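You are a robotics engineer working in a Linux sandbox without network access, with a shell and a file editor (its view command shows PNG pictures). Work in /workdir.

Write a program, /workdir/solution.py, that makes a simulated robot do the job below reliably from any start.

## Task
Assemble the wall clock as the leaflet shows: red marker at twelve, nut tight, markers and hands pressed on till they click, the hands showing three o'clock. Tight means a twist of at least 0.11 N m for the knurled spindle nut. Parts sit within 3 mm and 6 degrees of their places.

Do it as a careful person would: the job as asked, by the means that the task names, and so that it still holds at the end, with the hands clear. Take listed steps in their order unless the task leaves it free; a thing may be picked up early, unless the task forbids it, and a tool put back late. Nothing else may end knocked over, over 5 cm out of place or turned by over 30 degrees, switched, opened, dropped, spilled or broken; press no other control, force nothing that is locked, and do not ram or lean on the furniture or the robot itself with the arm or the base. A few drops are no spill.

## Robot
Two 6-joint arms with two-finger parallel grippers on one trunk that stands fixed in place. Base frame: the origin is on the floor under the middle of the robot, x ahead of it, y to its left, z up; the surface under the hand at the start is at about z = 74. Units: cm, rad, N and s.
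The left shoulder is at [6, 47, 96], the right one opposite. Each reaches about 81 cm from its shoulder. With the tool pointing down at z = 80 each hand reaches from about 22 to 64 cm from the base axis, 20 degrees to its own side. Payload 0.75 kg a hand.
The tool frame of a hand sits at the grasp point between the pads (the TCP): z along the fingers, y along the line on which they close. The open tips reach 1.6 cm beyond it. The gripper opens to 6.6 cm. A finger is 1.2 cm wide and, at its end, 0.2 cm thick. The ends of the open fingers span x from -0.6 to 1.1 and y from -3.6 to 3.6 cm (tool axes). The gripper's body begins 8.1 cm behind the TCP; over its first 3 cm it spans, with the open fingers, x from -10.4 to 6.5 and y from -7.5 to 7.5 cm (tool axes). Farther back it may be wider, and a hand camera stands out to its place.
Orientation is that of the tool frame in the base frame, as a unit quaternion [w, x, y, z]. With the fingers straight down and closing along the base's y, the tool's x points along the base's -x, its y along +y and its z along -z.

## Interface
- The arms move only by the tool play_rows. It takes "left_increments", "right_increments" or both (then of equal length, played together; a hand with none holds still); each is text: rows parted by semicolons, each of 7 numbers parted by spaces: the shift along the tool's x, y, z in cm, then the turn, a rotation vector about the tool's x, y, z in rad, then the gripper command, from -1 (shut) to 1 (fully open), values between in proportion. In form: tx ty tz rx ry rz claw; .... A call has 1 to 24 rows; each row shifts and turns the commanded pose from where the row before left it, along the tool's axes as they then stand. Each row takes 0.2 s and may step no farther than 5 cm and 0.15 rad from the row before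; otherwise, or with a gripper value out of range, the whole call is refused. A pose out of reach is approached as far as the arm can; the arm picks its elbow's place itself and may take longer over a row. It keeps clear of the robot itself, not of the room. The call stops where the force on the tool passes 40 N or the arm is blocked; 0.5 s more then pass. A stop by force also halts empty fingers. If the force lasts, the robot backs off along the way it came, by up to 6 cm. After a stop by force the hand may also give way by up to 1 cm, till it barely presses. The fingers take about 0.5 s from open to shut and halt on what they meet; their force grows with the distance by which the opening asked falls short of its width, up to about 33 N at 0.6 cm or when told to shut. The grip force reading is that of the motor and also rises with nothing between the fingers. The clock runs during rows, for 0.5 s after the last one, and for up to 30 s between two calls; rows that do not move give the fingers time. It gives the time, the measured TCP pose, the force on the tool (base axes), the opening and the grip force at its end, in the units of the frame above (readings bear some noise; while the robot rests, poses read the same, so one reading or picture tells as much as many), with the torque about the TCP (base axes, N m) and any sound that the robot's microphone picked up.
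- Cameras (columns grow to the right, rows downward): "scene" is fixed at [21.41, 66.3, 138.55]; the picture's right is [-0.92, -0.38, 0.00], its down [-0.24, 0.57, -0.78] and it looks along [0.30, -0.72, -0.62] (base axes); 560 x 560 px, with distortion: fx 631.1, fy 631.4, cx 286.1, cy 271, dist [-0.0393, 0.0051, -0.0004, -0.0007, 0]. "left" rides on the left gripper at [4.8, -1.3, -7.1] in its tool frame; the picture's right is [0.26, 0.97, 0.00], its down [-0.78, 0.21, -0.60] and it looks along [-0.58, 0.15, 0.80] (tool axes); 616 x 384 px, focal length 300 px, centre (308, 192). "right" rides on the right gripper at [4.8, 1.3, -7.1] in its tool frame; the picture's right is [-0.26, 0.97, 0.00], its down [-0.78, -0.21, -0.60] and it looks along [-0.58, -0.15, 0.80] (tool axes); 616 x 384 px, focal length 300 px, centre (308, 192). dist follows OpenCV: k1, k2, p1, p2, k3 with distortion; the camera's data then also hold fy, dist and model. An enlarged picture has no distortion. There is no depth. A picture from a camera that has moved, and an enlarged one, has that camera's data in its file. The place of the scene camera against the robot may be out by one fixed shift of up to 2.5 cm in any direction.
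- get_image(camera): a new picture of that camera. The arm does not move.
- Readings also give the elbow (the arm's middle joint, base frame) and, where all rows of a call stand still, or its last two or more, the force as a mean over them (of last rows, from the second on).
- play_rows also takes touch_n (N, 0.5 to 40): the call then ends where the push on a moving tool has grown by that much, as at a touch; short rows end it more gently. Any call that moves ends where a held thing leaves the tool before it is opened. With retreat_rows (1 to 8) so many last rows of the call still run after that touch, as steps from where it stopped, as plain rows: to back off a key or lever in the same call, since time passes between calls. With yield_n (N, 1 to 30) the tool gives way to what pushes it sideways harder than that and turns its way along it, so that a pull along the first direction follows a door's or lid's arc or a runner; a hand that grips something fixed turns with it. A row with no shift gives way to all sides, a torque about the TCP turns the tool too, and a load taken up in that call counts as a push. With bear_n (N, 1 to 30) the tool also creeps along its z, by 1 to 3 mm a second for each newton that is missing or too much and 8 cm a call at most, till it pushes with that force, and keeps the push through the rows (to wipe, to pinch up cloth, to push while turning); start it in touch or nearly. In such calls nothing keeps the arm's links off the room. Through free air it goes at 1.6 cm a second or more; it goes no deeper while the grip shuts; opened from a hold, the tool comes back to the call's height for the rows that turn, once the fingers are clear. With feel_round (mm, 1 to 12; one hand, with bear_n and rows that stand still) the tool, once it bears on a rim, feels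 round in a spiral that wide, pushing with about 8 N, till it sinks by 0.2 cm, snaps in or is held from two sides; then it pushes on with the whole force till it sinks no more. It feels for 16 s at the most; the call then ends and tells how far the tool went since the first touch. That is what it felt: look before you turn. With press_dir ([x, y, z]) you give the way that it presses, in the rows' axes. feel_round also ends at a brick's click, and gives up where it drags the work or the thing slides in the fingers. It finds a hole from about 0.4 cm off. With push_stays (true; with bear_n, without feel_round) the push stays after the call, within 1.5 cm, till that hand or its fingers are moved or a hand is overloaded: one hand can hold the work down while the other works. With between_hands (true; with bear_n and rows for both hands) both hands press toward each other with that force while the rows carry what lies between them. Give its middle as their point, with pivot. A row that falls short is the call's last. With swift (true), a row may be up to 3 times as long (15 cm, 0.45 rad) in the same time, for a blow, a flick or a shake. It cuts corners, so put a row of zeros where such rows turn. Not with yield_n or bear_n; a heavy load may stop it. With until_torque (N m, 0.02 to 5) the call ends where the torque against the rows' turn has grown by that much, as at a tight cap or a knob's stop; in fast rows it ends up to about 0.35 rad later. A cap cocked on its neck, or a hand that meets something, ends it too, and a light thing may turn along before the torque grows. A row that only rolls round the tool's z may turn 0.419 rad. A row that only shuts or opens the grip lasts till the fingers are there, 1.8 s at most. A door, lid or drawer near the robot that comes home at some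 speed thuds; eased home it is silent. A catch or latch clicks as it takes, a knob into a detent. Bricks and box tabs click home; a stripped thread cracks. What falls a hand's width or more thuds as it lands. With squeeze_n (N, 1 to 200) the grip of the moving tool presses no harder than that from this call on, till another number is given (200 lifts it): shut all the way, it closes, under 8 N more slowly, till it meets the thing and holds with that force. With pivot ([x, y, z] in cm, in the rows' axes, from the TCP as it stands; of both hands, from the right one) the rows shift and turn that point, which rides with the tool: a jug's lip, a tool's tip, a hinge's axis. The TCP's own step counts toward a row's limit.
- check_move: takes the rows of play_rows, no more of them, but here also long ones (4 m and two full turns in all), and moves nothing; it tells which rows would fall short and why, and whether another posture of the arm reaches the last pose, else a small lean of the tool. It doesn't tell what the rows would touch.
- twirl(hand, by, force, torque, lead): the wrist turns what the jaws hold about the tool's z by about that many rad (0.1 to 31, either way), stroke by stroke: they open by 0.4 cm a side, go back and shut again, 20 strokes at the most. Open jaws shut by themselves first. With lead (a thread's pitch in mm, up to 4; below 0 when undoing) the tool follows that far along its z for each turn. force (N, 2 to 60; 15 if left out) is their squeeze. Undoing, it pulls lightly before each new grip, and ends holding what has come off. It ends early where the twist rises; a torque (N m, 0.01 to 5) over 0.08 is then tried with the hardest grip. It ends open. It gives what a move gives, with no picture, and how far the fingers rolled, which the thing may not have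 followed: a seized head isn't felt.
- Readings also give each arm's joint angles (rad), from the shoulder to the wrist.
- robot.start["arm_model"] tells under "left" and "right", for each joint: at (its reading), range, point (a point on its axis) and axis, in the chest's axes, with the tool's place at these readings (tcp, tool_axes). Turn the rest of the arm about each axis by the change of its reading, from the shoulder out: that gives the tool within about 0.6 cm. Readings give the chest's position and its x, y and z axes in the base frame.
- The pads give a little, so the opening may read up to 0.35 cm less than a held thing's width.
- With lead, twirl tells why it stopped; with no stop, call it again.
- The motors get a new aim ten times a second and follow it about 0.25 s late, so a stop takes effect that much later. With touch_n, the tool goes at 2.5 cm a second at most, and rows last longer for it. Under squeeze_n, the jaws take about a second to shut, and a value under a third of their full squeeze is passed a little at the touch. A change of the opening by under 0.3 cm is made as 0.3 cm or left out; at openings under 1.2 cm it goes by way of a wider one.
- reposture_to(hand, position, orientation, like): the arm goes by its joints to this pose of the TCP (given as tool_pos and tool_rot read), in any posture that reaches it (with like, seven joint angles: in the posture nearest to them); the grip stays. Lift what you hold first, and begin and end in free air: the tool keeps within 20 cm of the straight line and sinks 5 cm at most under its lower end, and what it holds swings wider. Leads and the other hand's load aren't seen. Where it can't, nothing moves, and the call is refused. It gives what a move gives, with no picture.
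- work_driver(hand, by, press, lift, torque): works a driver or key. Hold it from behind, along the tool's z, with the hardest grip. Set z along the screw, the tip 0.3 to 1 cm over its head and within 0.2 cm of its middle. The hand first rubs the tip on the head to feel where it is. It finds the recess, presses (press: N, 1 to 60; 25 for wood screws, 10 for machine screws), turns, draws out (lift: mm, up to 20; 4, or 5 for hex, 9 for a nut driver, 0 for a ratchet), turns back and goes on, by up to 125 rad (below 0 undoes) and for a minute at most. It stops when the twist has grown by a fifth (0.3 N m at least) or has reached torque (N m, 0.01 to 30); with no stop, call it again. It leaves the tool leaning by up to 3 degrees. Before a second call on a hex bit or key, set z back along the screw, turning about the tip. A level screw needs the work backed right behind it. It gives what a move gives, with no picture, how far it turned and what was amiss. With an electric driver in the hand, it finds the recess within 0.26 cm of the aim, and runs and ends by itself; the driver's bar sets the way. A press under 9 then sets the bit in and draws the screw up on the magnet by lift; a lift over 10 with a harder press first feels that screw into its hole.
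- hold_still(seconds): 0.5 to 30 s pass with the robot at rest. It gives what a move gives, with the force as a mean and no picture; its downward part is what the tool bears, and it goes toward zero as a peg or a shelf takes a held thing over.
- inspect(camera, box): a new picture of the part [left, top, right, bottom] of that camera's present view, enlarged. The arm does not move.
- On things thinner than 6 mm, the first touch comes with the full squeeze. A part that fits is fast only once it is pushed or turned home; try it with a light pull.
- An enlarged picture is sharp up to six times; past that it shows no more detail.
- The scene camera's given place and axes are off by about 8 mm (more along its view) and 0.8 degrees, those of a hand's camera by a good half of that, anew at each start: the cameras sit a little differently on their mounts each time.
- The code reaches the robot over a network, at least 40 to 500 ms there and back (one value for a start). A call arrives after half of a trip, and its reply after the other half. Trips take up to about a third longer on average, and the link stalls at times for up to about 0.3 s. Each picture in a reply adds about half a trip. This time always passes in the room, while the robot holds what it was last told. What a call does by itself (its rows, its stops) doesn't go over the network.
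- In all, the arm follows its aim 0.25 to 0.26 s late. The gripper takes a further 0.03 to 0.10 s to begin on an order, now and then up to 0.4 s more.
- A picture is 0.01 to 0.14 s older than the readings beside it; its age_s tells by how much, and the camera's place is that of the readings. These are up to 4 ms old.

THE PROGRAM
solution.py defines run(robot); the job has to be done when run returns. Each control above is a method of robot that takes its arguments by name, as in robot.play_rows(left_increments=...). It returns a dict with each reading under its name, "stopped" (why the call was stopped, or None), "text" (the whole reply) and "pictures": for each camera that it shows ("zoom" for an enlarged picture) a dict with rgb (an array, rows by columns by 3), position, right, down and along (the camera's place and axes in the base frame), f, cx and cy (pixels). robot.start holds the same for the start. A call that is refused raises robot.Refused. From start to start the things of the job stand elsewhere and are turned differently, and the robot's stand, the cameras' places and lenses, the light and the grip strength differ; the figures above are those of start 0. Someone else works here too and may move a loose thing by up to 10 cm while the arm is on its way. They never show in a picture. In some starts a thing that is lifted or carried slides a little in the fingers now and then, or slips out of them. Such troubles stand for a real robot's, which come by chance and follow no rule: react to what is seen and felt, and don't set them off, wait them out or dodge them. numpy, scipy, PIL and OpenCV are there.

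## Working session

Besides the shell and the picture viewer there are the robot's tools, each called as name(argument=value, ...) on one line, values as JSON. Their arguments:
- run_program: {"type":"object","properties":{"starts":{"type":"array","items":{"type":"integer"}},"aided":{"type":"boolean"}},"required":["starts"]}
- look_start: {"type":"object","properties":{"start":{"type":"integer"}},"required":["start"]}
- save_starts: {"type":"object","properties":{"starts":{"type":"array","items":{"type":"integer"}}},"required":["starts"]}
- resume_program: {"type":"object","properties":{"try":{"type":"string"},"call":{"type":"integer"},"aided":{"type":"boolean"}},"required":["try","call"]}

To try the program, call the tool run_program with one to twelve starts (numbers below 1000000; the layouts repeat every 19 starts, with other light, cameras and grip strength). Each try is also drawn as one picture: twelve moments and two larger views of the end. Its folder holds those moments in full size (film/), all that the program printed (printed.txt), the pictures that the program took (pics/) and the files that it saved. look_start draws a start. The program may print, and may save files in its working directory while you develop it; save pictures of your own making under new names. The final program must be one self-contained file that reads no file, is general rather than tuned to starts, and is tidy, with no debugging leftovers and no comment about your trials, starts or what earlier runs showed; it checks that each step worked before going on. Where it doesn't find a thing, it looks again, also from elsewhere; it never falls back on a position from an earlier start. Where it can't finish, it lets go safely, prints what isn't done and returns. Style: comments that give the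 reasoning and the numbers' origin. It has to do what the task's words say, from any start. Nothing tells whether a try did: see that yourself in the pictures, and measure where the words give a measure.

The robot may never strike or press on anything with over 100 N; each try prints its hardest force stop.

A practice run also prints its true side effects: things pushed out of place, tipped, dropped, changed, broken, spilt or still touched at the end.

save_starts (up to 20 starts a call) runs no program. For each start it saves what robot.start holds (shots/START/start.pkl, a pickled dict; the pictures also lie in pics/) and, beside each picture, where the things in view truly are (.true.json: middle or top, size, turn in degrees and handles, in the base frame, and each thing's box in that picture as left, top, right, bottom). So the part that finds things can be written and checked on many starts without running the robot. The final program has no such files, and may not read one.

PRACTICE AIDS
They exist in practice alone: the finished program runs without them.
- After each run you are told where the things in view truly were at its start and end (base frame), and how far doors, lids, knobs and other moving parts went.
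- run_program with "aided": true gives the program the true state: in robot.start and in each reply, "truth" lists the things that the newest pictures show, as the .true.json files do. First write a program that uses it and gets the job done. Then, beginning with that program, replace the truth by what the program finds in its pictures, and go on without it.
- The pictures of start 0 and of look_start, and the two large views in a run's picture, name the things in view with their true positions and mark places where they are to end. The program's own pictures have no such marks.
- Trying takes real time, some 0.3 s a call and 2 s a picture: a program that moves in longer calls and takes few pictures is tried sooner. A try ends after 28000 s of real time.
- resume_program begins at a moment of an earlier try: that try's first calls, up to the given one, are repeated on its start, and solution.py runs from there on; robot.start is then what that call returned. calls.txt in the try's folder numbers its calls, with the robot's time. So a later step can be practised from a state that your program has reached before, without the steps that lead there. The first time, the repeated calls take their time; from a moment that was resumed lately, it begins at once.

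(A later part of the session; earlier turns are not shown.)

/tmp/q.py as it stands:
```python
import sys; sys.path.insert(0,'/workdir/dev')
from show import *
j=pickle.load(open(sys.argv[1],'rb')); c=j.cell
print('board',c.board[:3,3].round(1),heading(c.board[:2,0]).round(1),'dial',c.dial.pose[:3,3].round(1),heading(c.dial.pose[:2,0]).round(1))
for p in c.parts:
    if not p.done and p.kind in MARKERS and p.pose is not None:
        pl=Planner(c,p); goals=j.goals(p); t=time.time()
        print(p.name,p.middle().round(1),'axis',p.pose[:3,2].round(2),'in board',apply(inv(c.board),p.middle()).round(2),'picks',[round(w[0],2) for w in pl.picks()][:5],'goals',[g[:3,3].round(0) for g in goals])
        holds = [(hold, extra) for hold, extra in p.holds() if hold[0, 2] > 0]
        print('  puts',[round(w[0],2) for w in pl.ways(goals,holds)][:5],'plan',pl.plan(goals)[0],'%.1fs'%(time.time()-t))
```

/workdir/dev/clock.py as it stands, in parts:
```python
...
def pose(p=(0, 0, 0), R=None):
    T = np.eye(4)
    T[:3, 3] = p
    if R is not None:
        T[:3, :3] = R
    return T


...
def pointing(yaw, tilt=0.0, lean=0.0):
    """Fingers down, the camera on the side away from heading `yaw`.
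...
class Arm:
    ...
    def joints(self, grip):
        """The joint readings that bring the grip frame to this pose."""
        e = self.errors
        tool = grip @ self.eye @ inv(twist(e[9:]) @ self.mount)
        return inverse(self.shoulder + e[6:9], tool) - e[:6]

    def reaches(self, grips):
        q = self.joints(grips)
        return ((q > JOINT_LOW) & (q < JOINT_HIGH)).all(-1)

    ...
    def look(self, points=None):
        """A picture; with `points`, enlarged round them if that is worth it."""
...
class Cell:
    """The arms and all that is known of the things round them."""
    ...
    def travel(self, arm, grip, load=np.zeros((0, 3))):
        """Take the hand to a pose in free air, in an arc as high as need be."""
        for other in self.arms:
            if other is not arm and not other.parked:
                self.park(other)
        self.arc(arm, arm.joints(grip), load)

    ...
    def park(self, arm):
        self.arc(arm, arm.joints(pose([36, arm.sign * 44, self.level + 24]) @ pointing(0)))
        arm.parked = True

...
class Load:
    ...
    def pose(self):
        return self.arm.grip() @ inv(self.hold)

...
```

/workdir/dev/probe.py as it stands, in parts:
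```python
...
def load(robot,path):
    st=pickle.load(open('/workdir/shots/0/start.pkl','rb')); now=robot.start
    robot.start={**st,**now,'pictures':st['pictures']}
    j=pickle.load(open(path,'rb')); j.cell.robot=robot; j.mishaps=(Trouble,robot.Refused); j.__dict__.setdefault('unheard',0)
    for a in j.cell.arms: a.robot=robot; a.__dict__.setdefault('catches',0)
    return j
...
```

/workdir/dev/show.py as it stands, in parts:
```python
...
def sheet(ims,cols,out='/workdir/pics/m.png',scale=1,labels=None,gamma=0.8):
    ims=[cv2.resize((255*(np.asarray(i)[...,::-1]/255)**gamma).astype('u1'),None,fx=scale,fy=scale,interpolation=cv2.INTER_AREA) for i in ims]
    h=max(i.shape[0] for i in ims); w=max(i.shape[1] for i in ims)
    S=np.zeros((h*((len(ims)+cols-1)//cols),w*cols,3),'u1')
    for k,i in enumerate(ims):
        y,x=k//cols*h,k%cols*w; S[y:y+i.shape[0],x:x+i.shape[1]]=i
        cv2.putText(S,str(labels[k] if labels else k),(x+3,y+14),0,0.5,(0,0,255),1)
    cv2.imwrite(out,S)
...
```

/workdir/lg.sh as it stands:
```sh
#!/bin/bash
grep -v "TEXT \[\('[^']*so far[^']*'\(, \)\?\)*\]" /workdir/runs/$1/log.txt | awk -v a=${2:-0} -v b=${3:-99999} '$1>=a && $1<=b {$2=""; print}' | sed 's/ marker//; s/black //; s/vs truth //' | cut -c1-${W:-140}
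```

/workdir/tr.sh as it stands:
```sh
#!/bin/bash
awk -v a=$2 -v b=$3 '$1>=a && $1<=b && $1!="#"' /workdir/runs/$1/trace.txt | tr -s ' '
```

run_program(starts=[0,2,5,6,8,9,10,11], aided=true)

```text
start 0: the program ran to its end; ended at 1564 s after 1079 calls; force stops 0; side effects: none; picture: runs/041_start0/film.png
truly, at the start (base frame, cm): terrazzo clock dial middle [49.3, -5.9, 78.0], turned -91.0 degrees; centre rosette middle [61.9, 10.0, 76.3], turned -91.0 degrees; round hour marker middle [41.8, 10.1, 75.7], turned -31.0 degrees; round hour marker middle [46.0, 31.8, 75.7], turned 119.0 degrees; yellow square hour marker middle [51.6, 23.0, 76.6], turned -91.0 degrees; round hour marker middle [50.4, 8.4, 75.7], turned 13.0 degrees; round hour marker middle [51.5, 17.8, 76.6], turned -91.0 degrees; green square hour marker middle [51.1, -24.4, 76.6], turned -91.0 degrees; round hour marker middle [41.1, -21.5, 75.7], turned -43.0 degrees; round hour marker middle [40.0, -28.5, 75.7], turned -66.0 degrees; blue square hour marker middle [37.9, 17.8, 75.8], turned -143.0 degrees; round hour marker middle [54.4, -31.9, 75.7], turned -90.0 degrees; round hour marker middle [51.0, -34.8, 76.6], turned -91.0 degrees; red square hour marker middle [42.0, -37.3, 75.8], turned -66.0 degrees; knurled spindle nut middle [62.0, 18.5, 76.4], turned -91.0 degrees; short hour hand middle [62.5, -20.3, 76.3], turned -56.0 degrees
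truly, at the end (base frame, cm): terrazzo clock dial middle [49.2, -6.0, 78.0], turned -91.0 degrees; centre rosette middle [49.3, -6.1, 77.9], turned 67.0 degrees; round hour marker middle [53.8, 1.8, 77.7], turned -179.0 degrees; round hour marker middle [41.4, -10.4, 77.7], turned 101.0 degrees; yellow square hour marker middle [49.1, -15.0, 77.7], turned 180.0 degrees; round hour marker middle [57.1, -1.6, 77.7], turned -95.0 degrees; round hour marker middle [44.8, 1.9, 77.7], turned -80.0 degrees; round hour marker middle [56.9, -10.6, 77.7], turned -118.0 degrees; round hour marker middle [53.6, -13.8, 77.7], turned -103.0 degrees; blue square hour marker middle [49.3, 3.0, 77.7], turned 89.0 degrees; round hour marker middle [44.6, -13.7, 77.7], turned 159.0 degrees; round hour marker middle [41.5, -1.4, 77.7], turned -108.0 degrees; red square hour marker middle [58.2, -6.1, 77.7], turned -92.0 degrees; knurled spindle nut middle [49.2, -6.0, 78.8], turned -66.0 degrees; short hour hand middle [49.2, -7.5, 79.9], turned -89.0 degrees; long minute hand middle [52.0, -6.0, 81.0], turned -91.0 degrees
200 Trying again (square): it is no longer where it was
331 Trying again (square): it can't be fitted as it is held
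1079 The clock is assembled and shows three o'clock.
calls 1079 robot s 1564.1 real 1706 cpu 89

start 2: the program ran to its end; ended at 1481 s after 1127 calls; force stops 0; side effects: none; picture: runs/041_start2/film.png
truly, at the start (base frame, cm): terrazzo clock dial middle [48.9, -5.5, 78.0], turned -88.0 degrees; centre rosette middle [61.0, 10.9, 76.3], turned -88.0 degrees; round hour marker middle [38.8, 8.3, 75.7], turned 24.0 degrees; round hour marker middle [40.5, 29.2, 75.7], turned -36.0 degrees; yellow square hour marker middle [51.6, 26.9, 75.8], turned 10.0 degrees; round hour marker middle [50.4, 13.1, 76.6], turned -88.0 degrees; round hour marker middle [54.0, 18.7, 75.7], turned 85.0 degrees; green square hour marker middle [51.6, -20.7, 75.8], turned -172.0 degrees; round hour marker middle [45.2, -20.9, 75.7], turned 92.0 degrees; round hour marker middle [41.0, -28.4, 75.7], turned 92.0 degrees; blue square hour marker middle [40.1, 17.2, 75.8], turned -20.0 degrees; round hour marker middle [58.5, -31.0, 75.7], turned 33.0 degrees; round hour marker middle [51.7, -34.3, 76.6], turned -88.0 degrees; red square hour marker middle [46.2, -34.4, 76.6], turned -88.0 degrees; knurled spindle nut middle [60.8, 19.4, 76.4], turned -88.0 degrees; short hour hand middle [62.7, -19.3, 76.3], turned -53.0 degrees
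truly, at the end (base frame, cm): terrazzo clock dial middle [49.0, -5.4, 78.0], turned -89.0 degrees; centre rosette middle [49.0, -5.4, 77.9], turned -85.0 degrees; round hour marker middle [41.3, -10.1, 77.7], turned 103.0 degrees; round hour marker middle [53.3, 2.5, 77.7], turned -166.0 degrees; yellow square hour marker middle [49.2, -14.4, 77.7], turned -89.0 degrees; round hour marker middle [41.1, -1.1, 77.7], turned -113.0 degrees; round hour marker middle [56.7, -0.8, 77.7], turned 177.0 degrees; green square hour marker middle [40.0, -5.7, 77.7], turned -178.0 degrees; round hour marker middle [44.7, -13.3, 77.7], turned -64.0 degrees; round hour marker middle [56.9, -9.7, 77.7], turned -115.0 degrees; blue square hour marker middle [48.8, 3.6, 77.7], turned -179.0 degrees; round hour marker middle [53.7, -13.1, 77.7], turned -77.0 degrees; round hour marker middle [44.3, 2.2, 77.7], turned -121.0 degrees; red square hour marker middle [58.0, -5.2, 77.7], turned -179.0 degrees; knurled spindle nut middle [49.0, -5.4, 78.8], turned -153.0 degrees; short hour hand middle [49.1, -7.0, 79.9], turned -87.0 degrees
405 Trying again (square): it is no longer where it was
907 Trying again (nut): it slipped out of the fingers
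1127 The clock is assembled and shows three o'clock.
calls 1127 robot s 1480.6 real 1756 cpu 117

start 5: the program ran to its end; ended at 1750 s after 1188 calls; force stops 0; side effects: none; picture: runs/041_start5/film.png
truly, at the start (base frame, cm): terrazzo clock dial middle [49.9, -8.4, 78.0], turned -90.0 degrees; centre rosette middle [62.4, 7.6, 76.3], turned -90.0 degrees; round hour marker middle [46.4, 10.1, 76.6], turned -90.0 degrees; round hour marker middle [44.8, 26.2, 75.7], turned -5.0 degrees; yellow square hour marker middle [55.1, 29.5, 75.8], turned 28.0 degrees; round hour marker middle [51.9, 10.1, 76.6], turned -90.0 degrees; round hour marker middle [60.4, 21.5, 75.7], turned 107.0 degrees; green square hour marker middle [51.9, -26.9, 76.6], turned -90.0 degrees; round hour marker middle [42.7, -23.9, 75.7], turned -154.0 degrees; round hour marker middle [46.4, -32.1, 76.6], turned -90.0 degrees; blue square hour marker middle [46.4, 15.3, 76.6], turned -90.0 degrees; round hour marker middle [55.6, -33.3, 75.7], turned -34.0 degrees; round hour marker middle [51.9, -37.3, 76.6], turned -90.0 degrees; red square hour marker middle [39.0, -35.3, 75.8], turned 13.0 degrees; knurled spindle nut middle [62.4, 16.1, 76.4], turned -90.0 degrees; short hour hand middle [63.3, -22.6, 76.3], turned -55.0 degrees
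truly, at the end (base frame, cm): terrazzo clock dial middle [49.9, -8.4, 78.0], turned -90.0 degrees; centre rosette middle [49.9, -8.5, 77.9], turned -170.0 degrees; round hour marker middle [54.4, -0.6, 77.7], turned -115.0 degrees; round hour marker middle [57.7, -12.9, 77.7], turned -119.0 degrees; yellow square hour marker middle [49.9, -17.4, 77.7], turned -91.0 degrees; round hour marker middle [42.1, -3.9, 77.7], turned -116.0 degrees; round hour marker middle [45.4, -16.2, 77.7], turned -103.0 degrees; green square hour marker middle [40.9, -8.4, 77.7], turned -180.0 degrees; round hour marker middle [57.7, -3.9, 77.7], turned -178.0 degrees; round hour marker middle [45.4, -0.6, 77.7], turned -11.0 degrees; blue square hour marker middle [49.9, 0.6, 77.7], turned 0.0 degrees; round hour marker middle [42.1, -12.9, 77.7], turned -166.0 degrees; round hour marker middle [54.4, -16.2, 77.7], turned -24.0 degrees; red square hour marker middle [58.9, -8.4, 77.7], turned -90.0 degrees; knurled spindle nut middle [49.9, -8.4, 78.8], turned 145.0 degrees; short hour hand middle [49.9, -9.9, 79.9], turned -91.0 degrees
391 Trying again (square): it can't be fitted as it is held
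410 Trying again (square): it can't be fitted as it is held
429 Trying again (square): it can't be fitted as it is held
451 Trying again (square): it can't be fitted as it is held
469 Trying again (square): it can't be fitted as it is held
488 Trying again (square): it can't be fitted as it is held
606 Trying again (round): seen from close by, it can't be taken this way
701 Trying again (round): it is no longer where it was
861 Trying again (rosette): it slipped out of the fingers
931 Trying again (nut): it is no longer where it was
1188 The clock is assembled and shows three o'clock.
calls 1188 robot s 1749.5 real 1845 cpu 120

start 6: the program ran to its end; ended at 166 s after 89 calls; force stops 0; side effects: none; picture: runs/041_start6/film.png
truly, at the start (base frame, cm): terrazzo clock dial middle [44.9, 1.4, 78.0], turned 2.0 degrees; centre rosette middle [61.6, 13.9, 76.3], turned -90.0 degrees; round hour marker middle [45.6, 16.3, 76.6], turned -90.0 degrees; round hour marker middle [47.6, 31.3, 75.7], turned -98.0 degrees; yellow square hour marker middle [53.1, 30.2, 75.8], turned 153.0 degrees; round hour marker middle [51.1, 16.4, 76.6], turned -90.0 degrees; round hour marker middle [55.4, 24.5, 75.7], turned -34.0 degrees; green square hour marker middle [51.2, -17.2, 75.8], turned 176.0 degrees; round hour marker middle [38.6, -17.7, 75.7], turned 143.0 degrees; round hour marker middle [41.9, -21.2, 75.7], turned 143.0 degrees; blue square hour marker middle [38.6, 20.6, 75.8], turned 150.0 degrees; round hour marker middle [51.2, -25.8, 76.6], turned -90.0 degrees; round hour marker middle [54.6, -30.5, 75.7], turned -15.0 degrees; red square hour marker middle [45.7, -31.1, 76.6], turned -90.0 degrees; knurled spindle nut middle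 [61.6, 22.4, 76.4], turned -90.0 degrees; short hour hand middle [62.6, -16.4, 76.3], turned -55.0 degrees
truly, at the end (base frame, cm): terrazzo clock dial middle [44.9, 1.4, 78.0], turned 2.0 degrees; centre rosette middle [61.6, 13.9, 76.3], turned -90.0 degrees; round hour marker middle [45.6, 16.3, 76.6], turned -90.0 degrees; round hour marker middle [51.1, 16.4, 76.6], turned -90.0 degrees; round hour marker middle [55.4, 24.5, 75.7], turned -34.0 degrees; green square hour marker middle [51.2, -17.2, 75.8], turned 176.0 degrees; round hour marker middle [38.6, -17.7, 75.7], turned 143.0 degrees; round hour marker middle [41.9, -21.2, 75.7], turned 143.0 degrees; blue square hour marker middle [38.6, 20.6, 75.8], turned 150.0 degrees; round hour marker middle [51.2, -25.8, 76.6], turned -90.0 degrees; round hour marker middle [54.6, -30.5, 75.7], turned -15.0 degrees; red square hour marker middle [45.7, -31.1, 76.6], turned -90.0 degrees; knurled spindle nut middle [61.6, 22.4, 76.4], turned -90.0 degrees; short hour hand middle [62.6, -16.4, 76.3], turned -55.0 degrees; long minute hand middle [62.9, -29.2, 76.5], turned -155.0 degrees
86 Giving up: the right arm was held back (stopped in row 17 (right hand): the arm was blocked (upper arm on something outside); the commanded pose is now the measured one)
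89 Not done: blue square marker, green square marker, yellow square marker, red square marker, black round marker, black round marker, black round marker, black round marker, black round marker, black round marker, black round marker, black round marker, orange rosette, brass nut, black hour hand, teal minute hand
calls 89 robot s 165.7 real 107 cpu 11

start 8: the program ran to its end; ended at 1573 s after 960 calls; force stops 0; side effects: none; picture: runs/041_start8/film.png
truly, at the start (base frame, cm): terrazzo clock dial middle [36.5, -9.0, 77.9], turned -11.0 degrees; centre rosette middle [62.3, 6.8, 76.3], turned -91.0 degrees; round hour marker middle [39.7, 10.2, 75.7], turned 21.0 degrees; round hour marker middle [49.2, 25.3, 75.7], turned 2.0 degrees; yellow square hour marker middle [54.5, 26.8, 75.8], turned 173.0 degrees; round hour marker middle [51.8, 9.5, 76.6], turned -91.0 degrees; round hour marker middle [57.9, 14.6, 75.7], turned -172.0 degrees; green square hour marker middle [51.2, -27.5, 76.6], turned -91.0 degrees; round hour marker middle [41.9, -30.9, 75.7], turned -33.0 degrees; round hour marker middle [45.6, -32.6, 76.6], turned -91.0 degrees; blue square hour marker middle [42.5, 18.4, 75.8], turned 141.0 degrees; round hour marker middle [56.8, -32.8, 75.7], turned 147.0 degrees; round hour marker middle [51.0, -37.9, 76.6], turned -91.0 degrees; red square hour marker middle [40.7, -38.0, 75.8], turned -151.0 degrees; knurled spindle nut middle [62.4, 15.3, 76.4], turned -91.0 degrees; short hour hand middle [62.6, -23.4, 76.3], turned -56.0 degrees
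truly, at the end (base frame, cm): terrazzo clock dial middle [36.1, -9.0, 77.8], turned -12.0 degrees; centre rosette middle [36.1, -9.0, 77.7], turned -45.0 degrees; round hour marker middle [27.6, -11.8, 76.8], turned 75.0 degrees; round hour marker middle [30.1, -15.7, 77.0], turned 67.0 degrees; yellow square hour marker middle [44.9, -10.9, 78.2], turned -103.0 degrees; round hour marker middle [33.4, -0.5, 77.3], turned -76.0 degrees; round hour marker middle [42.2, -2.3, 78.0], turned -169.0 degrees; green square hour marker middle [34.3, -17.8, 77.3], turned 168.0 degrees; round hour marker middle [29.5, -3.0, 76.9], turned -23.0 degrees; round hour marker middle [42.8, -15.1, 78.0], turned -179.0 degrees; blue square hour marker middle [27.4, -7.2, 76.8], turned 80.0 degrees; round hour marker middle [38.9, -17.6, 77.7], turned -164.0 degrees; round hour marker middle [44.7, -6.3, 78.2], turned -148.0 degrees; red square hour marker middle [38.0, -0.2, 77.6], turned 167.0 degrees; knurled spindle nut middle [36.1, -9.0, 78.5], turned -25.0 degrees; short hour hand middle [37.5, -9.3, 79.8], turned -11.0 degrees
867 Trying again (hour hand): it can't be fitted as it is held
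960 The clock is assembled and shows three o'clock.
calls 960 robot s 1572.6 real 1635 cpu 82

start 9: the program ran to its end; ended at 1144 s after 721 calls; force stops 0; side effects: none; picture: runs/041_start9/film.png
truly, at the start (base frame, cm): terrazzo clock dial middle [43.3, -6.3, 77.9], turned 6.0 degrees; centre rosette middle [67.3, 6.8, 76.3], turned -91.0 degrees; round hour marker middle [47.1, 8.8, 75.7], turned -71.0 degrees; round hour marker middle [47.5, 27.5, 75.7], turned 97.0 degrees; yellow square hour marker middle [62.3, 24.1, 75.8], turned 62.0 degrees; round hour marker middle [56.8, 9.4, 76.6], turned -91.0 degrees; round hour marker middle [61.8, 16.5, 75.7], turned -120.0 degrees; green square hour marker middle [56.5, -27.6, 76.6], turned -91.0 degrees; round hour marker middle [42.3, -28.8, 75.7], turned -20.0 degrees; round hour marker middle [43.1, -32.1, 75.7], turned 1.0 degrees; blue square hour marker middle [47.7, 18.9, 75.8], turned 95.0 degrees; round hour marker middle [56.4, -32.8, 76.6], turned -91.0 degrees; round hour marker middle [56.4, -38.0, 76.6], turned -91.0 degrees; red square hour marker middle [43.3, -36.2, 75.8], turned 40.0 degrees; knurled spindle nut middle [67.4, 15.3, 76.4], turned -91.0 degrees; short hour hand middle [67.9, -23.4, 76.3], turned -56.0 degrees
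truly, at the end (base frame, cm): terrazzo clock dial middle [43.2, -6.3, 77.9], turned 7.0 degrees; centre rosette middle [67.3, 6.9, 76.3], turned -91.0 degrees; round hour marker middle [46.8, 1.9, 77.7], turned 162.0 degrees; round hour marker middle [37.9, 0.9, 77.4], turned -149.0 degrees; yellow square hour marker middle [52.2, -5.3, 77.9], turned 97.0 degrees; round hour marker middle [50.5, -1.0, 77.8], turned -120.0 degrees; round hour marker middle [35.0, -2.7, 77.3], turned 46.0 degrees; green square hour marker middle [44.3, -15.3, 77.6], turned -84.0 degrees; round hour marker middle [42.2, -28.5, 75.7], turned 160.0 degrees; round hour marker middle [39.7, -14.6, 77.4], turned -169.0 degrees; blue square hour marker middle [34.3, -7.4, 77.3], turned -85.0 degrees; round hour marker middle [48.6, -13.6, 77.7], turned -50.0 degrees; round hour marker middle [51.5, -9.9, 77.8], turned -24.0 degrees; red square hour marker middle [42.2, 2.6, 77.5], turned -173.0 degrees; knurled spindle nut middle [67.4, 15.4, 76.4], turned -91.0 degrees; short hour hand middle [67.9, -23.4, 76.3], turned -56.0 degrees
720 Trying again (round): there is no room to take it
720 Trying again (round): there is no room to take it
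720 Trying again (round): there is no room to take it
720 Trying again (round): there is no room to take it
720 Trying again (round): there is no room to take it
720 Trying again (round): there is no room to take it
720 Trying again (round): there is no room to take it
720 Trying again (round): there is no room to take it
720 Trying again (round): there is no room to take it
720 Trying again (round): there is no room to take it
720 Giving up: too many mishaps in one step
721 Not done: black round marker, orange rosette, brass nut, black hour hand, teal minute hand
calls 721 robot s 1143.5 real 1116 cpu 91

start 10: the program ran to its end; ended at 1442 s after 1020 calls; force stops 0; side effects: none; picture: runs/041_start10/film.png
truly, at the start (base frame, cm): terrazzo clock dial middle [39.1, -4.3, 78.0], turned -14.0 degrees; centre rosette middle [60.8, 12.0, 76.3], turned -90.0 degrees; round hour marker middle [40.4, 13.0, 75.7], turned -61.0 degrees; round hour marker middle [39.4, 32.8, 75.7], turned -91.0 degrees; yellow square hour marker middle [53.5, 28.9, 75.8], turned 87.0 degrees; round hour marker middle [50.3, 14.6, 76.6], turned -90.0 degrees; round hour marker middle [53.3, 23.0, 75.7], turned -17.0 degrees; green square hour marker middle [50.0, -22.4, 76.6], turned -90.0 degrees; round hour marker middle [41.3, -21.4, 75.7], turned -180.0 degrees; round hour marker middle [40.7, -25.5, 75.7], turned 45.0 degrees; blue square hour marker middle [37.0, 21.5, 75.8], turned -166.0 degrees; round hour marker middle [49.9, -27.6, 76.6], turned -90.0 degrees; round hour marker middle [56.7, -30.2, 75.7], turned -10.0 degrees; red square hour marker middle [40.7, -34.3, 75.8], turned 175.0 degrees; knurled spindle nut middle [60.8, 20.5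, 76.4], turned -90.0 degrees; short hour hand middle [61.4, -18.3, 76.3], turned -55.0 degrees
truly, at the end (base frame, cm): terrazzo clock dial middle [39.1, -4.3, 78.0], turned -14.0 degrees; centre rosette middle [39.2, -4.3, 77.9], turned -102.0 degrees; round hour marker middle [32.9, -10.7, 77.7], turned 178.0 degrees; round hour marker middle [47.8, -1.8, 77.7], turned 100.0 degrees; yellow square hour marker middle [47.8, -6.5, 77.7], turned -105.0 degrees; round hour marker middle [30.5, -6.7, 77.7], turned -104.0 degrees; round hour marker middle [41.6, -12.9, 77.7], turned 120.0 degrees; green square hour marker middle [36.9, -13.0, 77.7], turned 167.0 degrees; round hour marker middle [45.6, -10.5, 77.7], turned -78.0 degrees; round hour marker middle [32.6, 2.0, 77.7], turned 170.0 degrees; blue square hour marker middle [30.4, -2.1, 77.7], turned 77.0 degrees; round hour marker middle [36.6, 4.4, 77.7], turned -66.0 degrees; round hour marker middle [45.4, 2.2, 77.7], turned -78.0 degrees; red square hour marker middle [41.3, 4.5, 77.7], turned 76.0 degrees; knurled spindle nut middle [39.1, -4.3, 78.8], turned -141.0 degrees; short hour hand middle [40.6, -4.6, 79.9], turned -14.0 degrees
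314 Trying again (square): seen from close by, it can't be taken this way
460 Trying again (round): seen from close by, it can't be taken this way
698 Trying again (round): seen from close by, it can't be taken this way
1020 The clock is assembled and shows three o'clock.
calls 1020 robot s 1442.3 real 1488 cpu 100

start 11: the program ran to its end; ended at 1778 s after 1101 calls; force stops 0; side effects: none; picture: runs/041_start11/film.png
truly, at the start (base frame, cm): terrazzo clock dial middle [49.9, -8.4, 78.0], turned -90.0 degrees; centre rosette middle [62.4, 7.6, 76.3], turned -90.0 degrees; round hour marker middle [43.5, 7.9, 75.7], turned 179.0 degrees; round hour marker middle [45.8, 24.6, 75.7], turned -43.0 degrees; yellow square hour marker middle [57.6, 20.5, 75.8], turned -179.0 degrees; round hour marker middle [53.9, 6.5, 75.7], turned -77.0 degrees; round hour marker middle [51.9, 15.3, 76.6], turned -90.0 degrees; green square hour marker middle [51.9, -26.9, 76.6], turned -90.0 degrees; round hour marker middle [46.4, -26.9, 76.6], turned -90.0 degrees; round hour marker middle [43.4, -28.7, 75.7], turned -35.0 degrees; blue square hour marker middle [38.4, 19.1, 75.8], turned 26.0 degrees; round hour marker middle [57.8, -32.4, 75.7], turned -24.0 degrees; round hour marker middle [58.4, -37.2, 75.7], turned -34.0 degrees; red square hour marker middle [46.4, -37.3, 76.6], turned -90.0 degrees; knurled spindle nut middle [62.4, 16.1, 76.4], turned -90.0 degrees; short hour hand middle [63.3, -22.6, 76.3], turned -55.0 degrees
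truly, at the end (base frame, cm): terrazzo clock dial middle [49.9, -8.4, 78.0], turned -90.0 degrees; centre rosette middle [50.0, -8.4, 77.9], turned 50.0 degrees; round hour marker middle [45.5, -16.2, 77.7], turned -133.0 degrees; round hour marker middle [45.4, -0.6, 77.7], turned 102.0 degrees; yellow square hour marker middle [50.0, -17.4, 77.7], turned -92.0 degrees; round hour marker middle [54.4, -0.6, 77.7], turned 176.0 degrees; round hour marker middle [42.1, -3.9, 77.7], turned -125.0 degrees; green square hour marker middle [40.9, -8.4, 77.7], turned -90.0 degrees; round hour marker middle [54.5, -16.2, 77.7], turned -24.0 degrees; round hour marker middle [57.7, -3.9, 77.7], turned -160.0 degrees; blue square hour marker middle [49.9, 0.6, 77.7], turned 180.0 degrees; round hour marker middle [42.2, -12.9, 77.7], turned -72.0 degrees; round hour marker middle [57.7, -12.9, 77.7], turned -159.0 degrees; red square hour marker middle [58.9, -8.4, 77.7], turned 180.0 degrees; knurled spindle nut middle [49.9, -8.4, 78.8], turned -63.0 degrees; short hour hand middle [50.0, -9.9, 79.9], turned -87.0 degrees
733 Trying again (round): the fingers shut to 1.82 cm
760 Trying again (round): seen from close by, it can't be taken this way
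773 Trying again (round): it has turned in the fingers
1101 The clock is assembled and shows three o'clock.
calls 1101 robot s 1777.9 real 1978 cpu 106
```

View /workdir/runs/041_start11/film.png

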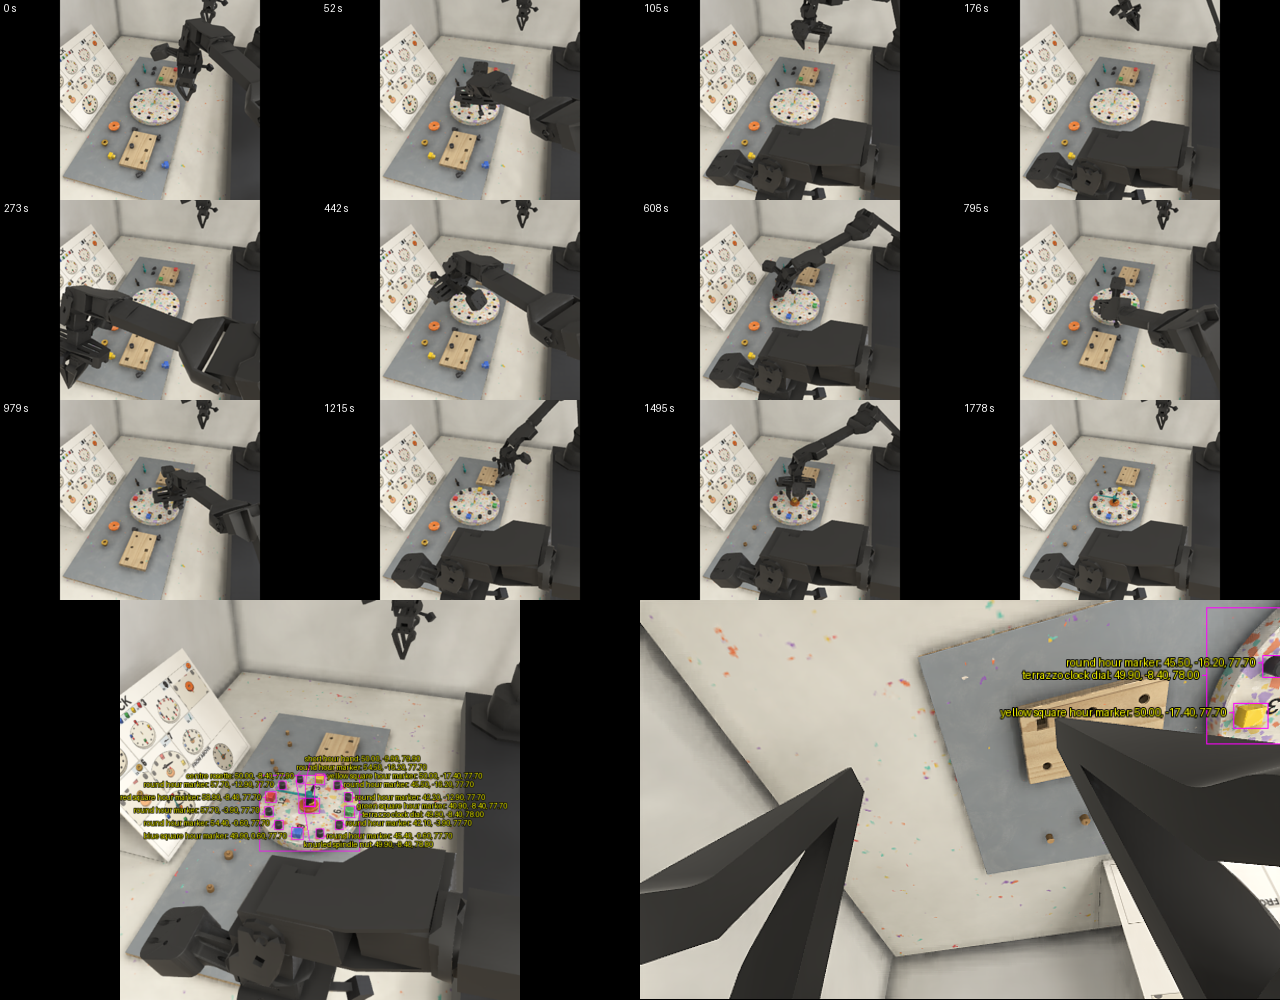

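```bash
cd /workdir; ./lg.sh 041_start6; ./tr.sh 041_start6 80 90 | cut -c1-150; grep -h "HEARD" runs/041_*/log.txt | sed 's/.*HEARD//' | sort | uniq -c; grep -h "gauge\|screw" runs/041_*/log.txt | awk '{$2=""; print}' | sed 's/vs truth//' | paste - - - | cut -c1-170
```

```text
13  fingers left True 0.81
24  fingers right True 0.82
84  calibrate True 24 median 1.4 [2.25 2.62 2.71] dial [44.32 1.48 77.38] tilt 0.1
84  search None all
86  TEXT ['the right upper arm leant on something, up to 31 N', 'stopped in row 17 (right hand): the arm was blocked (upper arm on something
86  !! Giving up: the right arm was held back (stopped in row 17 (right hand): the arm was blocked (upper arm on something outside); the com
88  TEXT ['the right upper arm leant on something, up to 10 N']
89  !! Not done: blue square, green square marker, yellow square marker, red square marker, round marker, black round marker, black round ma
 81 r follow cmd -94 -11 120 | mv -91 -8 127 | dqc 333 -228 129 -675 338 | lag 0 -3 -2 -6 2 -1 | F 1 1 2 q2 1.19 z 100.20 w 6.58 tq -0.04 
 83 r follow cmd 46 35 -131 | mv 45 32 -135 | dqc -43 576 -626 -3 253 | lag -1 7 -36 -7 12 -5 | F -5 -11 1 q2 0.56 z 86.57 w 6.58 tq -0.00 
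 85 r open_to cmd 0 0 0 | mv 2 -1 -1 | dqc 0 0 0 0 0 | lag -1 2 -32 -4 11 -5 | F -4 -12 1 q2 0.56 z 86.15 w 0.00 tq 0.04 
 86 r follow cmd -137 -371 129 | mv -135 -369 139 | dqc -297 -1740 1845 295 -474 | lag 0 0 0 0 0 0 | F 3 -4 -4 q2 2.41 z 99.76 w 0.00 tq 0.02 
 89 r follow cmd 101 -107 -7 | mv 97 -105 -12 | dqc -794 495 -476 459 319 | lag -6 1 -17 4 5 0 | F -6 -1 -2 q2 1.93 z 98.58 w 0.00 tq 0.00 
     95  ['heard: snap']
802  gauge [-0.06 1.94]  [2 0 -2] tilt 0/0	834  gauge [0.77 1.46]  [2 1 -9] tilt 0/0	939  screw True calls 105
944  gauge [ 0.07 -0.1 ]  [2 1 -2] tilt 0/0	1016  gauge [0.01 1.87]  [2 0 -2] tilt 0/0	1078  gauge [-0.02 0.02] no truth
794  gauge [ 0.07 -1.82]  [0 1 -2] tilt 0/0	833  gauge [ 0.76 -1.18]  [1 0 -9] tilt 0/0	913  screw True calls 80
918  gauge [0.04 3.14]  [0 0 -3] tilt 0/0	957  gauge [0.02 0.3 ]  [0 0 -3] tilt 0/0	1019  gauge [-0.01 -0.08] no truth
876  gauge [-0.07 1.73]  [3 2 -1] tilt 0/0	910  gauge [0.77 0.36]  [3 2 -8] tilt 0/0	1027  screw True calls 117
1032  gauge [0.07 0.95]  [3 1 -1] tilt 0/0	1070  gauge [0.03 3.13]  [2 1 -1] tilt 0/0	1100  gauge [0.01 0.27] no truth
824  gauge [-0.06 -0.18]  [1 -3 -2] tilt 0/0	859  gauge [ 0.75 -2.76]  [1 -2 -9] tilt 0/0	914  gauge [ 0.58 -1.24]  [1 -2 -7] tilt 0/0
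1014  screw True calls 100	1019  gauge [ 0.05 -0.81]  [1 -2 -2] tilt 0/0	1058  gauge [0.03 1.48]  [0 -3 -2] tilt 0/0
1126  gauge [ 0.01 -0.12] no truth	928  gauge [-0.04 -0.21]  [-1 5 -2] tilt 0/0	989  gauge [ 0.75 -1.29]  [-2 5 -9] tilt 0/0
1117  screw True calls 128	1122  gauge [ 0.06 -1.33]  [-3 5 -2] tilt 0/0	1156  gauge [ 0.02 -0.99]  [-2 4 -2] tilt 0/0
1187  gauge [0.01 0.3 ]  [-2 5 -1] tilt 0/0	687  gauge [-0.03 2.93]  [2 1 2] tilt 5/5	738  gauge [0.89 0.69]  [3 1 -6] tilt 5/5
836  screw True calls 98	841  gauge [ 0.06 -2.08]  [2 1 2] tilt 5/5	921  gauge [0.03 0.6 ]  [2 2 1] tilt 5/5
959  gauge [ 0.02 -0.22] no truth	705  gauge [ 0.14 -2.65]  [-3 0 -4] tilt 1/2	720  gauge [ 0.02 -0.5 ]  [-3 0 -3] tilt 1/2
```

```bash
cd /workdir; ls runs/041_start6/film; tail -n 6 runs/041_start6/calls.txt; python3 - <<'P'
import sys; sys.path.insert(0,'dev')
from show import *
from PIL import Image
fs=sorted(glob.glob('runs/041_start6/film/*'))
sheet([np.array(Image.open(f).convert('RGB')) for f in fs[-4:-2]]+[np.array(Image.open('shots/6/pics/000_scene.png').convert('RGB'))],3,scale=0.8)
for f in sorted(glob.glob('runs/041_start6/pics/*.json'))[-2:]: print(f,json.load(open(f)))
P
```

```text
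00_0s.png
01_13s.png
02_24s.png
03_40s.png
04_56s.png
05_71s.png
06_81s.png
07_95s.png
08_113s.png
09_132s.png
10_151s.png
11_166s.png
84 151.0 s get_image
85 154.2 s play_rows
86 158.1 s play_rows
87 159.1 s reposture_to
88 164.7 s play_rows
89 165.7 s play_rows
runs/041_start6/pics/101_zoom.json {'position': [34.21, -1.12, 109.5], 'right': [-0.1748, -0.967, -0.1855], 'down': [-0.9717, 0.1999, -0.1263], 'along': [0.1592, 0.1582, -0.9745], 'f': 503.0, 'cx': 293.7, 'cy': 278.4, 'age_s': 0.045}
runs/041_start6/pics/104_right.json {'position': [38.37, 2.81, 95.95], 'right': [-0.491, -0.8546, -0.1691], 'down': [-0.8491, 0.5129, -0.1266], 'along': [0.1949, 0.0814, -0.9775], 'f': 300.0, 'cx': 308.0, 'cy': 192.0, 'age_s': 0.023}
```

View /workdir/runs/041_start6/film.png

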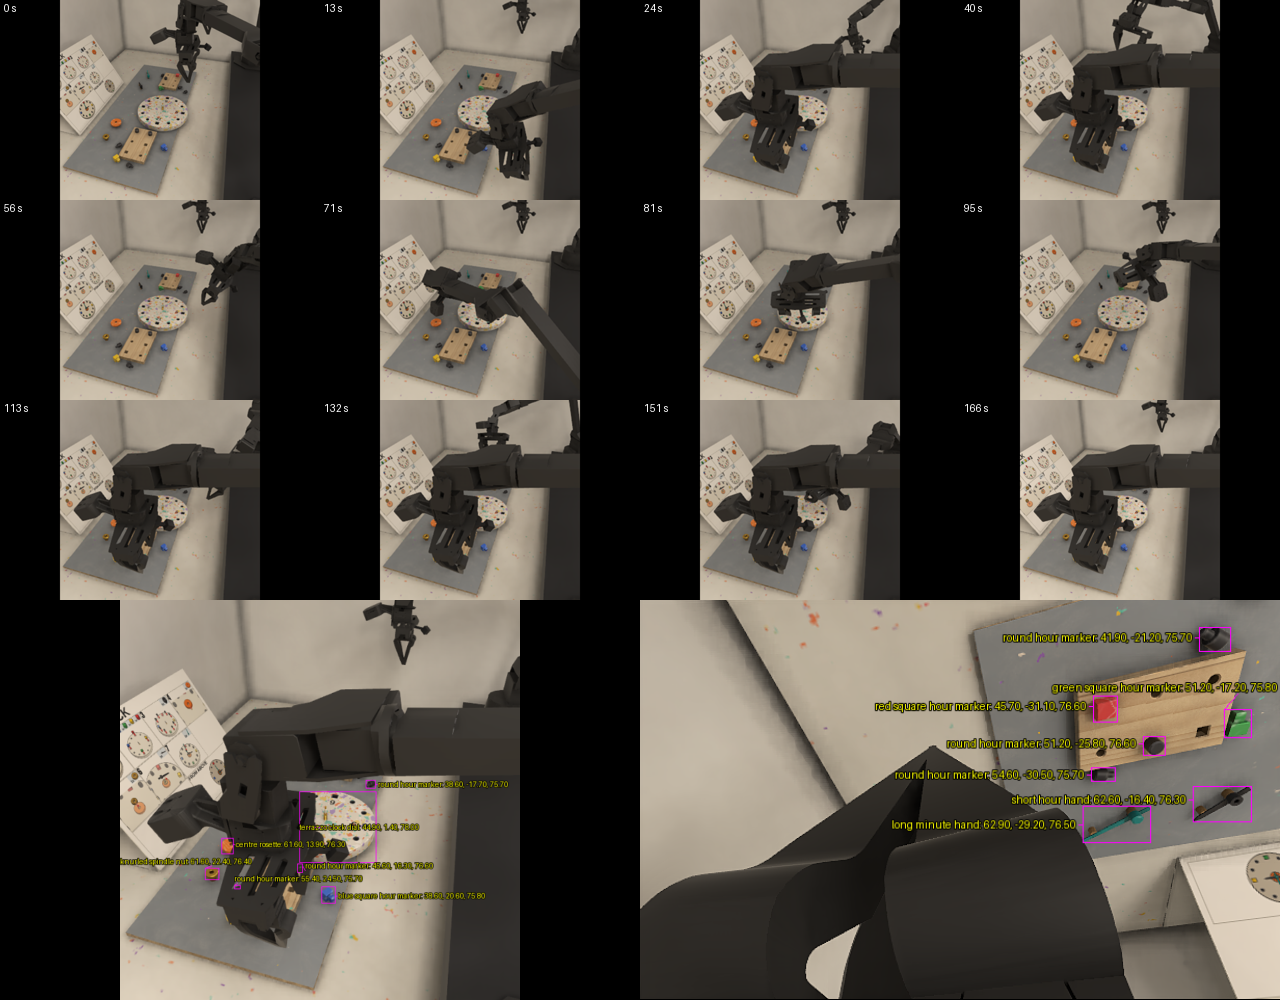

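```bash
cd /workdir; cat > solution.py <<'E'
import sys; sys.path.insert(0,'/workdir/dev')
from clock import *
def run(robot):
    c=Cell(robot); L,R=c.arms
    c.park(R)
    for a,p,yaw,tilt in ((L,[40,5,112],-110,55),(L,[42,5,112],-75,55),(R,[40,-5,112],110,55)):
        best=None
        for y in range(-20,21,5):
          for t in (tilt,tilt-10,tilt-20,tilt-30):
            g=pose(p)@pointing(yaw+y,t)
            if a.reaches(g) and a.joints(g)[1]>-0.3 and (best is None or t-abs(y)>best[0]): best=(t-abs(y),g)
        print(best and best[0])
        if best: c.travel(a,best[1]); a.look()
E
```

```text
(no output)
```

run_program(starts=[6], aided=true)

```text
start 6: the program ran to its end; ended at 21 s after 10 calls; force stops 0; side effects: none; picture: runs/042_start6/film.png
truly, at the start (base frame, cm): terrazzo clock dial middle [44.9, 1.4, 78.0], turned 2.0 degrees; centre rosette middle [61.6, 13.9, 76.3], turned -90.0 degrees; round hour marker middle [45.6, 16.3, 76.6], turned -90.0 degrees; round hour marker middle [47.6, 31.3, 75.7], turned -98.0 degrees; yellow square hour marker middle [53.1, 30.2, 75.8], turned 153.0 degrees; round hour marker middle [51.1, 16.4, 76.6], turned -90.0 degrees; round hour marker middle [55.4, 24.5, 75.7], turned -34.0 degrees; green square hour marker middle [51.2, -17.2, 75.8], turned 176.0 degrees; round hour marker middle [38.6, -17.7, 75.7], turned 143.0 degrees; round hour marker middle [41.9, -21.2, 75.7], turned 143.0 degrees; blue square hour marker middle [38.6, 20.6, 75.8], turned 150.0 degrees; round hour marker middle [51.2, -25.8, 76.6], turned -90.0 degrees; round hour marker middle [54.6, -30.5, 75.7], turned -15.0 degrees; red square hour marker middle [45.7, -31.1, 76.6], turned -90.0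 degrees; knurled spindle nut middle [61.6, 22.4, 76.4], turned -90.0 degrees; short hour hand middle [62.6, -16.4, 76.3], turned -55.0 degrees
truly, at the end (base frame, cm): terrazzo clock dial middle [44.9, 1.4, 78.0], turned 2.0 degrees; centre rosette middle [61.6, 13.9, 76.3], turned -90.0 degrees; yellow square hour marker middle [53.1, 30.2, 75.8], turned 153.0 degrees; round hour marker middle [38.6, -17.7, 75.7], turned 143.0 degrees; blue square hour marker middle [38.6, 20.6, 75.8], turned 150.0 degrees; knurled spindle nut middle [61.6, 22.4, 76.4], turned -90.0 degrees; clock work board middle [53.1, -2.1, 75.2], turned -90.0 degrees
55
55
55
```

```bash
cd /workdir; python3 - <<'P'
import sys; sys.path.insert(0,'dev')
from show import *
from PIL import Image
fs=sorted(glob.glob('runs/042_start6/pics/*.png'))[3:]
sheet([np.array(Image.open(f).convert('RGB'))[::-1,::-1] for f in fs]+[np.array(Image.open('shots/6/pics/000_scene.png').convert('RGB'))[:384]],2)
for f in fs: print(f,json.load(open(f[:-3]+'json')))
P
```

```text
runs/042_start6/pics/006_left.png {'position': [41.91, 14.72, 112.86], 'right': [0.9584, -0.1914, -0.2119], 'down': [0.2074, -0.0432, 0.9773], 'along': [-0.1963, -0.9806, -0.0017], 'f': 300.0, 'cx': 308.0, 'cy': 192.0, 'age_s': 0.019}
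runs/042_start6/pics/008_left.png {'position': [38.26, 14.21, 112.84], 'right': [0.8945, 0.3955, -0.2083], 'down': [0.188, 0.0898, 0.9781], 'along': [0.4055, -0.9141, 0.006], 'f': 300.0, 'cx': 308.0, 'cy': 192.0, 'age_s': 0.021}
runs/042_start6/pics/012_right.png {'position': [42.2, -14.66, 112.78], 'right': [-0.9584, -0.1882, 0.2147], 'down': [0.2108, 0.0405, 0.9767], 'along': [-0.1924, 0.9813, 0.0009], 'f': 300.0, 'cx': 308.0, 'cy': 192.0, 'age_s': 0.03}
```

View /workdir/pics/m.png

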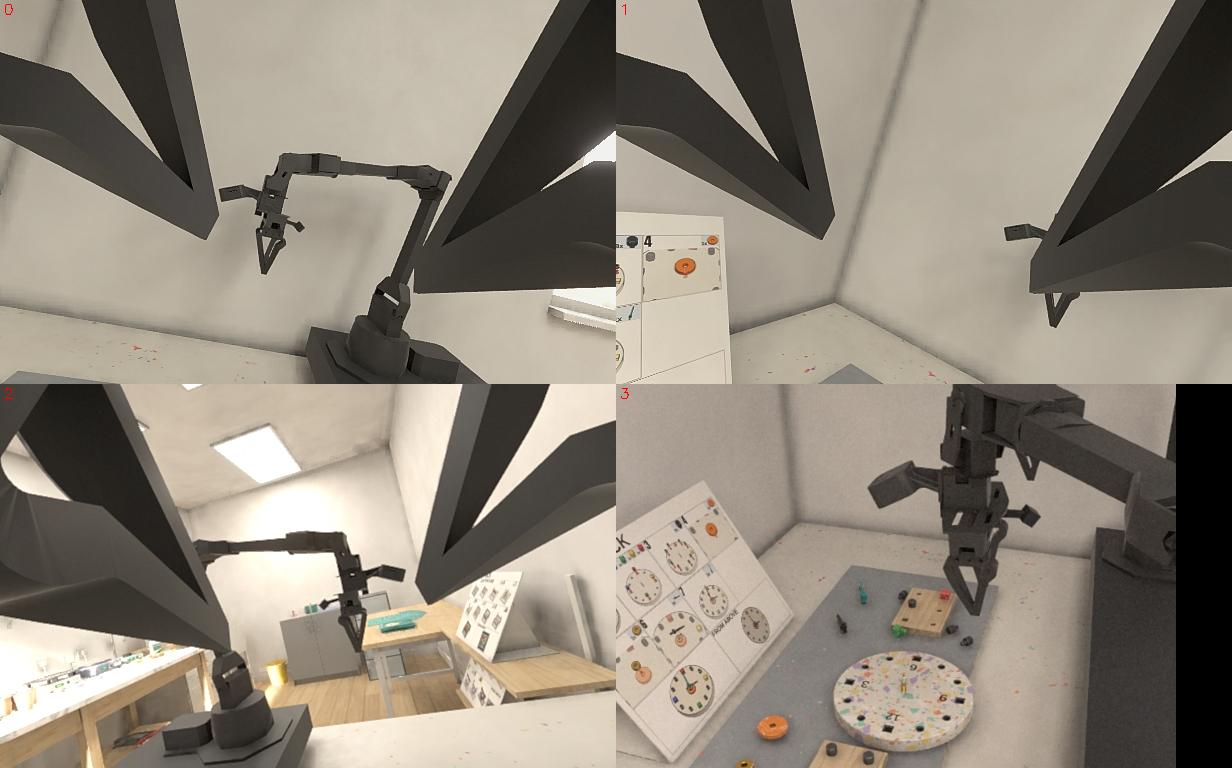

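```bash
cd /workdir; ls runs/041_start9/job_*; python3 /tmp/q.py runs/041_start9/job_720.pkl; ./lg.sh 041_start9 600 720 | tail -40; echo; ./lg.sh 041_start5 350 520
```

```text
runs/041_start9/job_262.pkl
runs/041_start9/job_291.pkl
runs/041_start9/job_338.pkl
runs/041_start9/job_391.pkl
runs/041_start9/job_438.pkl
runs/041_start9/job_468.pkl
runs/041_start9/job_498.pkl
runs/041_start9/job_528.pkl
runs/041_start9/job_561.pkl
runs/041_start9/job_604.pkl
runs/041_start9/job_648.pkl
runs/041_start9/job_716.pkl
runs/041_start9/job_720.pkl
board [58.3 -9.4 74.4] -0.6 dial [42.9 -6.3 77. ] 96.5
black round marker [ 41.6 -29.   74.3] axis [-0.35 -0.94  0.  ] in board [-16.58 -19.77  -0.12] picks [] goals [array([ 36., -12.,  77.])]
  puts [np.float64(0.1), np.float64(0.14), np.float64(0.14), np.float64(0.16), np.float64(0.18)] plan inf 0.5s
715  press True [18] sank 5.6
716  FIT round try 2
720  gauge [ 0.02 -0.5 ] [-3 0 -3] tilt 1/2
720  FIT round try 1
720  !! Trying again (round): there is no room to take it
720  FIT round try 2
720  !! Trying again (round): there is no room to take it
720  search None []
720  searched None 0 views
720  FIT round try 3
720  !! Trying again (round): there is no room to take it
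720  search None []
720  searched None 0 views
720  FIT round try 4
720  !! Trying again (round): there is no room to take it
720  search None []
720  searched None 0 views
720  FIT round try 5
720  !! Trying again (round): there is no room to take it
720  search None []
720  searched None 0 views
720  FIT round try 6
720  !! Trying again (round): there is no room to take it
720  search None []
720  searched None 0 views
720  FIT round try 7
720  !! Trying again (round): there is no room to take it
720  search None []
720  searched None 0 views
720  FIT round try 8
720  !! Trying again (round): there is no room to take it
720  search None []
720  searched None 0 views
720  FIT round try 9
720  !! Trying again (round): there is no room to take it
720  search None []
720  searched None 0 views
720  FIT round try 10
720  !! Trying again (round): there is no room to take it
720  !! Giving up: too many mishaps in one step

353  inhand True [ 2. -0.1 -0.4] [ 0.5 -0.2 -0. ] 0.85 w 1.68
359  enter [0.4 0.9 1.6] F -6 -1 4 pushes 0 calls 6 q2 1.60 q4 0.97 tilt 54 hour 3
361  HEARD ['heard: snap']
362  press True [18] sank 1.4
364  FIT red square try 1
364  move red square right from [ 38.7 -35.2 75.7] tilt 90 hold -89 stopover [ 39.1 -32. 75.6] tilt 90
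367  see True moved 0 1 0 1.00 [2 3 -1] tilt 89/90
371  down True [ 0.4 -0. 0. ] F 2 0 4 calls 4 q2 2.11
375  inhand True [ 0.5 -0.1 -0.3] [-0.5 -0.4 0.8] 0.99 w 1.69
381  move red square right from [ 39.3 -32.7 75.6] tilt 90 hold 54
385  see True moved -1 0 0 1.00 [1 3 -2] tilt 89/90
389  down True [ 0.1 -0.3 -0.8] F -4 -1 4 calls 4 q2 2.07
391  !! Trying again (square): it can't be fitted as it is held
393  inhand True [ 1.4 -0. 0.3] [-0.5 -0.3 0. ] 1.00 w 1.68
401  FIT red square try 2
401  move red square right from [ 40.3 -35.8 75.6] tilt 90 hold 54
404  see True moved 0 1 0 1.00 [1 3 -2] tilt 89/90
408  down True [-0.8 -0.8 -0. ] F -4 -3 2 calls 4 q2 1.74
410  !! Trying again (square): it can't be fitted as it is held
412  inhand True [ 1.3 -0.1 -0.6] [-0.7 -0.3 -0.1] 1.00 w 1.68
420  search None []
420  searched None 0 views
420  FIT red square try 3
420  move red square right from [ 39.7 -30.2 75.6] tilt 90 hold 54
423  see True moved 0 -1 0 1.00 [1 3 -2] tilt 89/90
427  down True [-0.4 0.2 -0.1] F -5 -1 4 calls 4 q2 2.15
429  !! Trying again (square): it can't be fitted as it is held
431  inhand True [ 1.4 -0. 0.2] [-0.5 -0.4 0.2] 1.00 w 1.68
438  search None []
438  searched None 0 views
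438  FIT red square try 4
438  move red square right from [ 39.2 -29.8 75.6] tilt 90 hold 54
441  see True moved 0 -1 0 1.00 [0 3 -2] tilt 89/90
449  down True [-1.3 -0.2 -0.3] F -6 -2 3 calls 8 q2 1.99
451  !! Trying again (square): it can't be fitted as it is held
453  inhand True [ 1.2 -0. -0.3] [-0.3 -0.6 -0.3] 1.00 w 1.68
460  search None []
460  searched None 0 views
460  FIT red square try 5
460  move red square right from [ 39.2 -32.2 75.6] tilt 90 hold 54
463  see True moved 0 1 0 1.00 [1 3 -2] tilt 89/90
467  down True [-1. -1.2 -1.4] F -3 -2 4 calls 4 q2 1.73
469  !! Trying again (square): it can't be fitted as it is held
471  inhand True [ 1.7 -0.1 -0.3] [-0.4 -0.3 0.3] 1.00 w 1.68
479  search None []
479  searched None 0 views
479  FIT red square try 6
479  move red square right from [ 39.4 -34.3 75.6] tilt 90 hold 54
482  see True moved 0 -1 0 1.00 [1 3 -2] tilt 89/90
486  down True [ 0.5 0.2 -0.1] F -5 0 4 calls 4 q2 2.06
488  !! Trying again (square): it can't be fitted as it is held
490  inhand True [ 1.3 -0. 0.2] [-0.5 -0.3 0.3] 1.00 w 1.68
497  search None []
497  searched None 0 views
497  FIT red square try 7
497  move red square right from [ 39.7 -34.8 75.6] tilt 90 hold 54
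500  see True moved 0 -1 0 1.00 [1 3 -2] tilt 89/90
505  down True [ 0.3 -0. 0.2] F -5 -1 3 calls 5 q2 1.73
510  inhand True [ 1.2 0. -0.1] [-0.5 -0.3 0.1] 0.89 w 1.68
516  enter [-0.2 0.4 2.5] F -12 -6 4 pushes 0 calls 6 q2 0.82 q4 1.05 tilt 53 hour 0
519  HEARD ['heard: snap']
520  press True [22] sank 1.9
```

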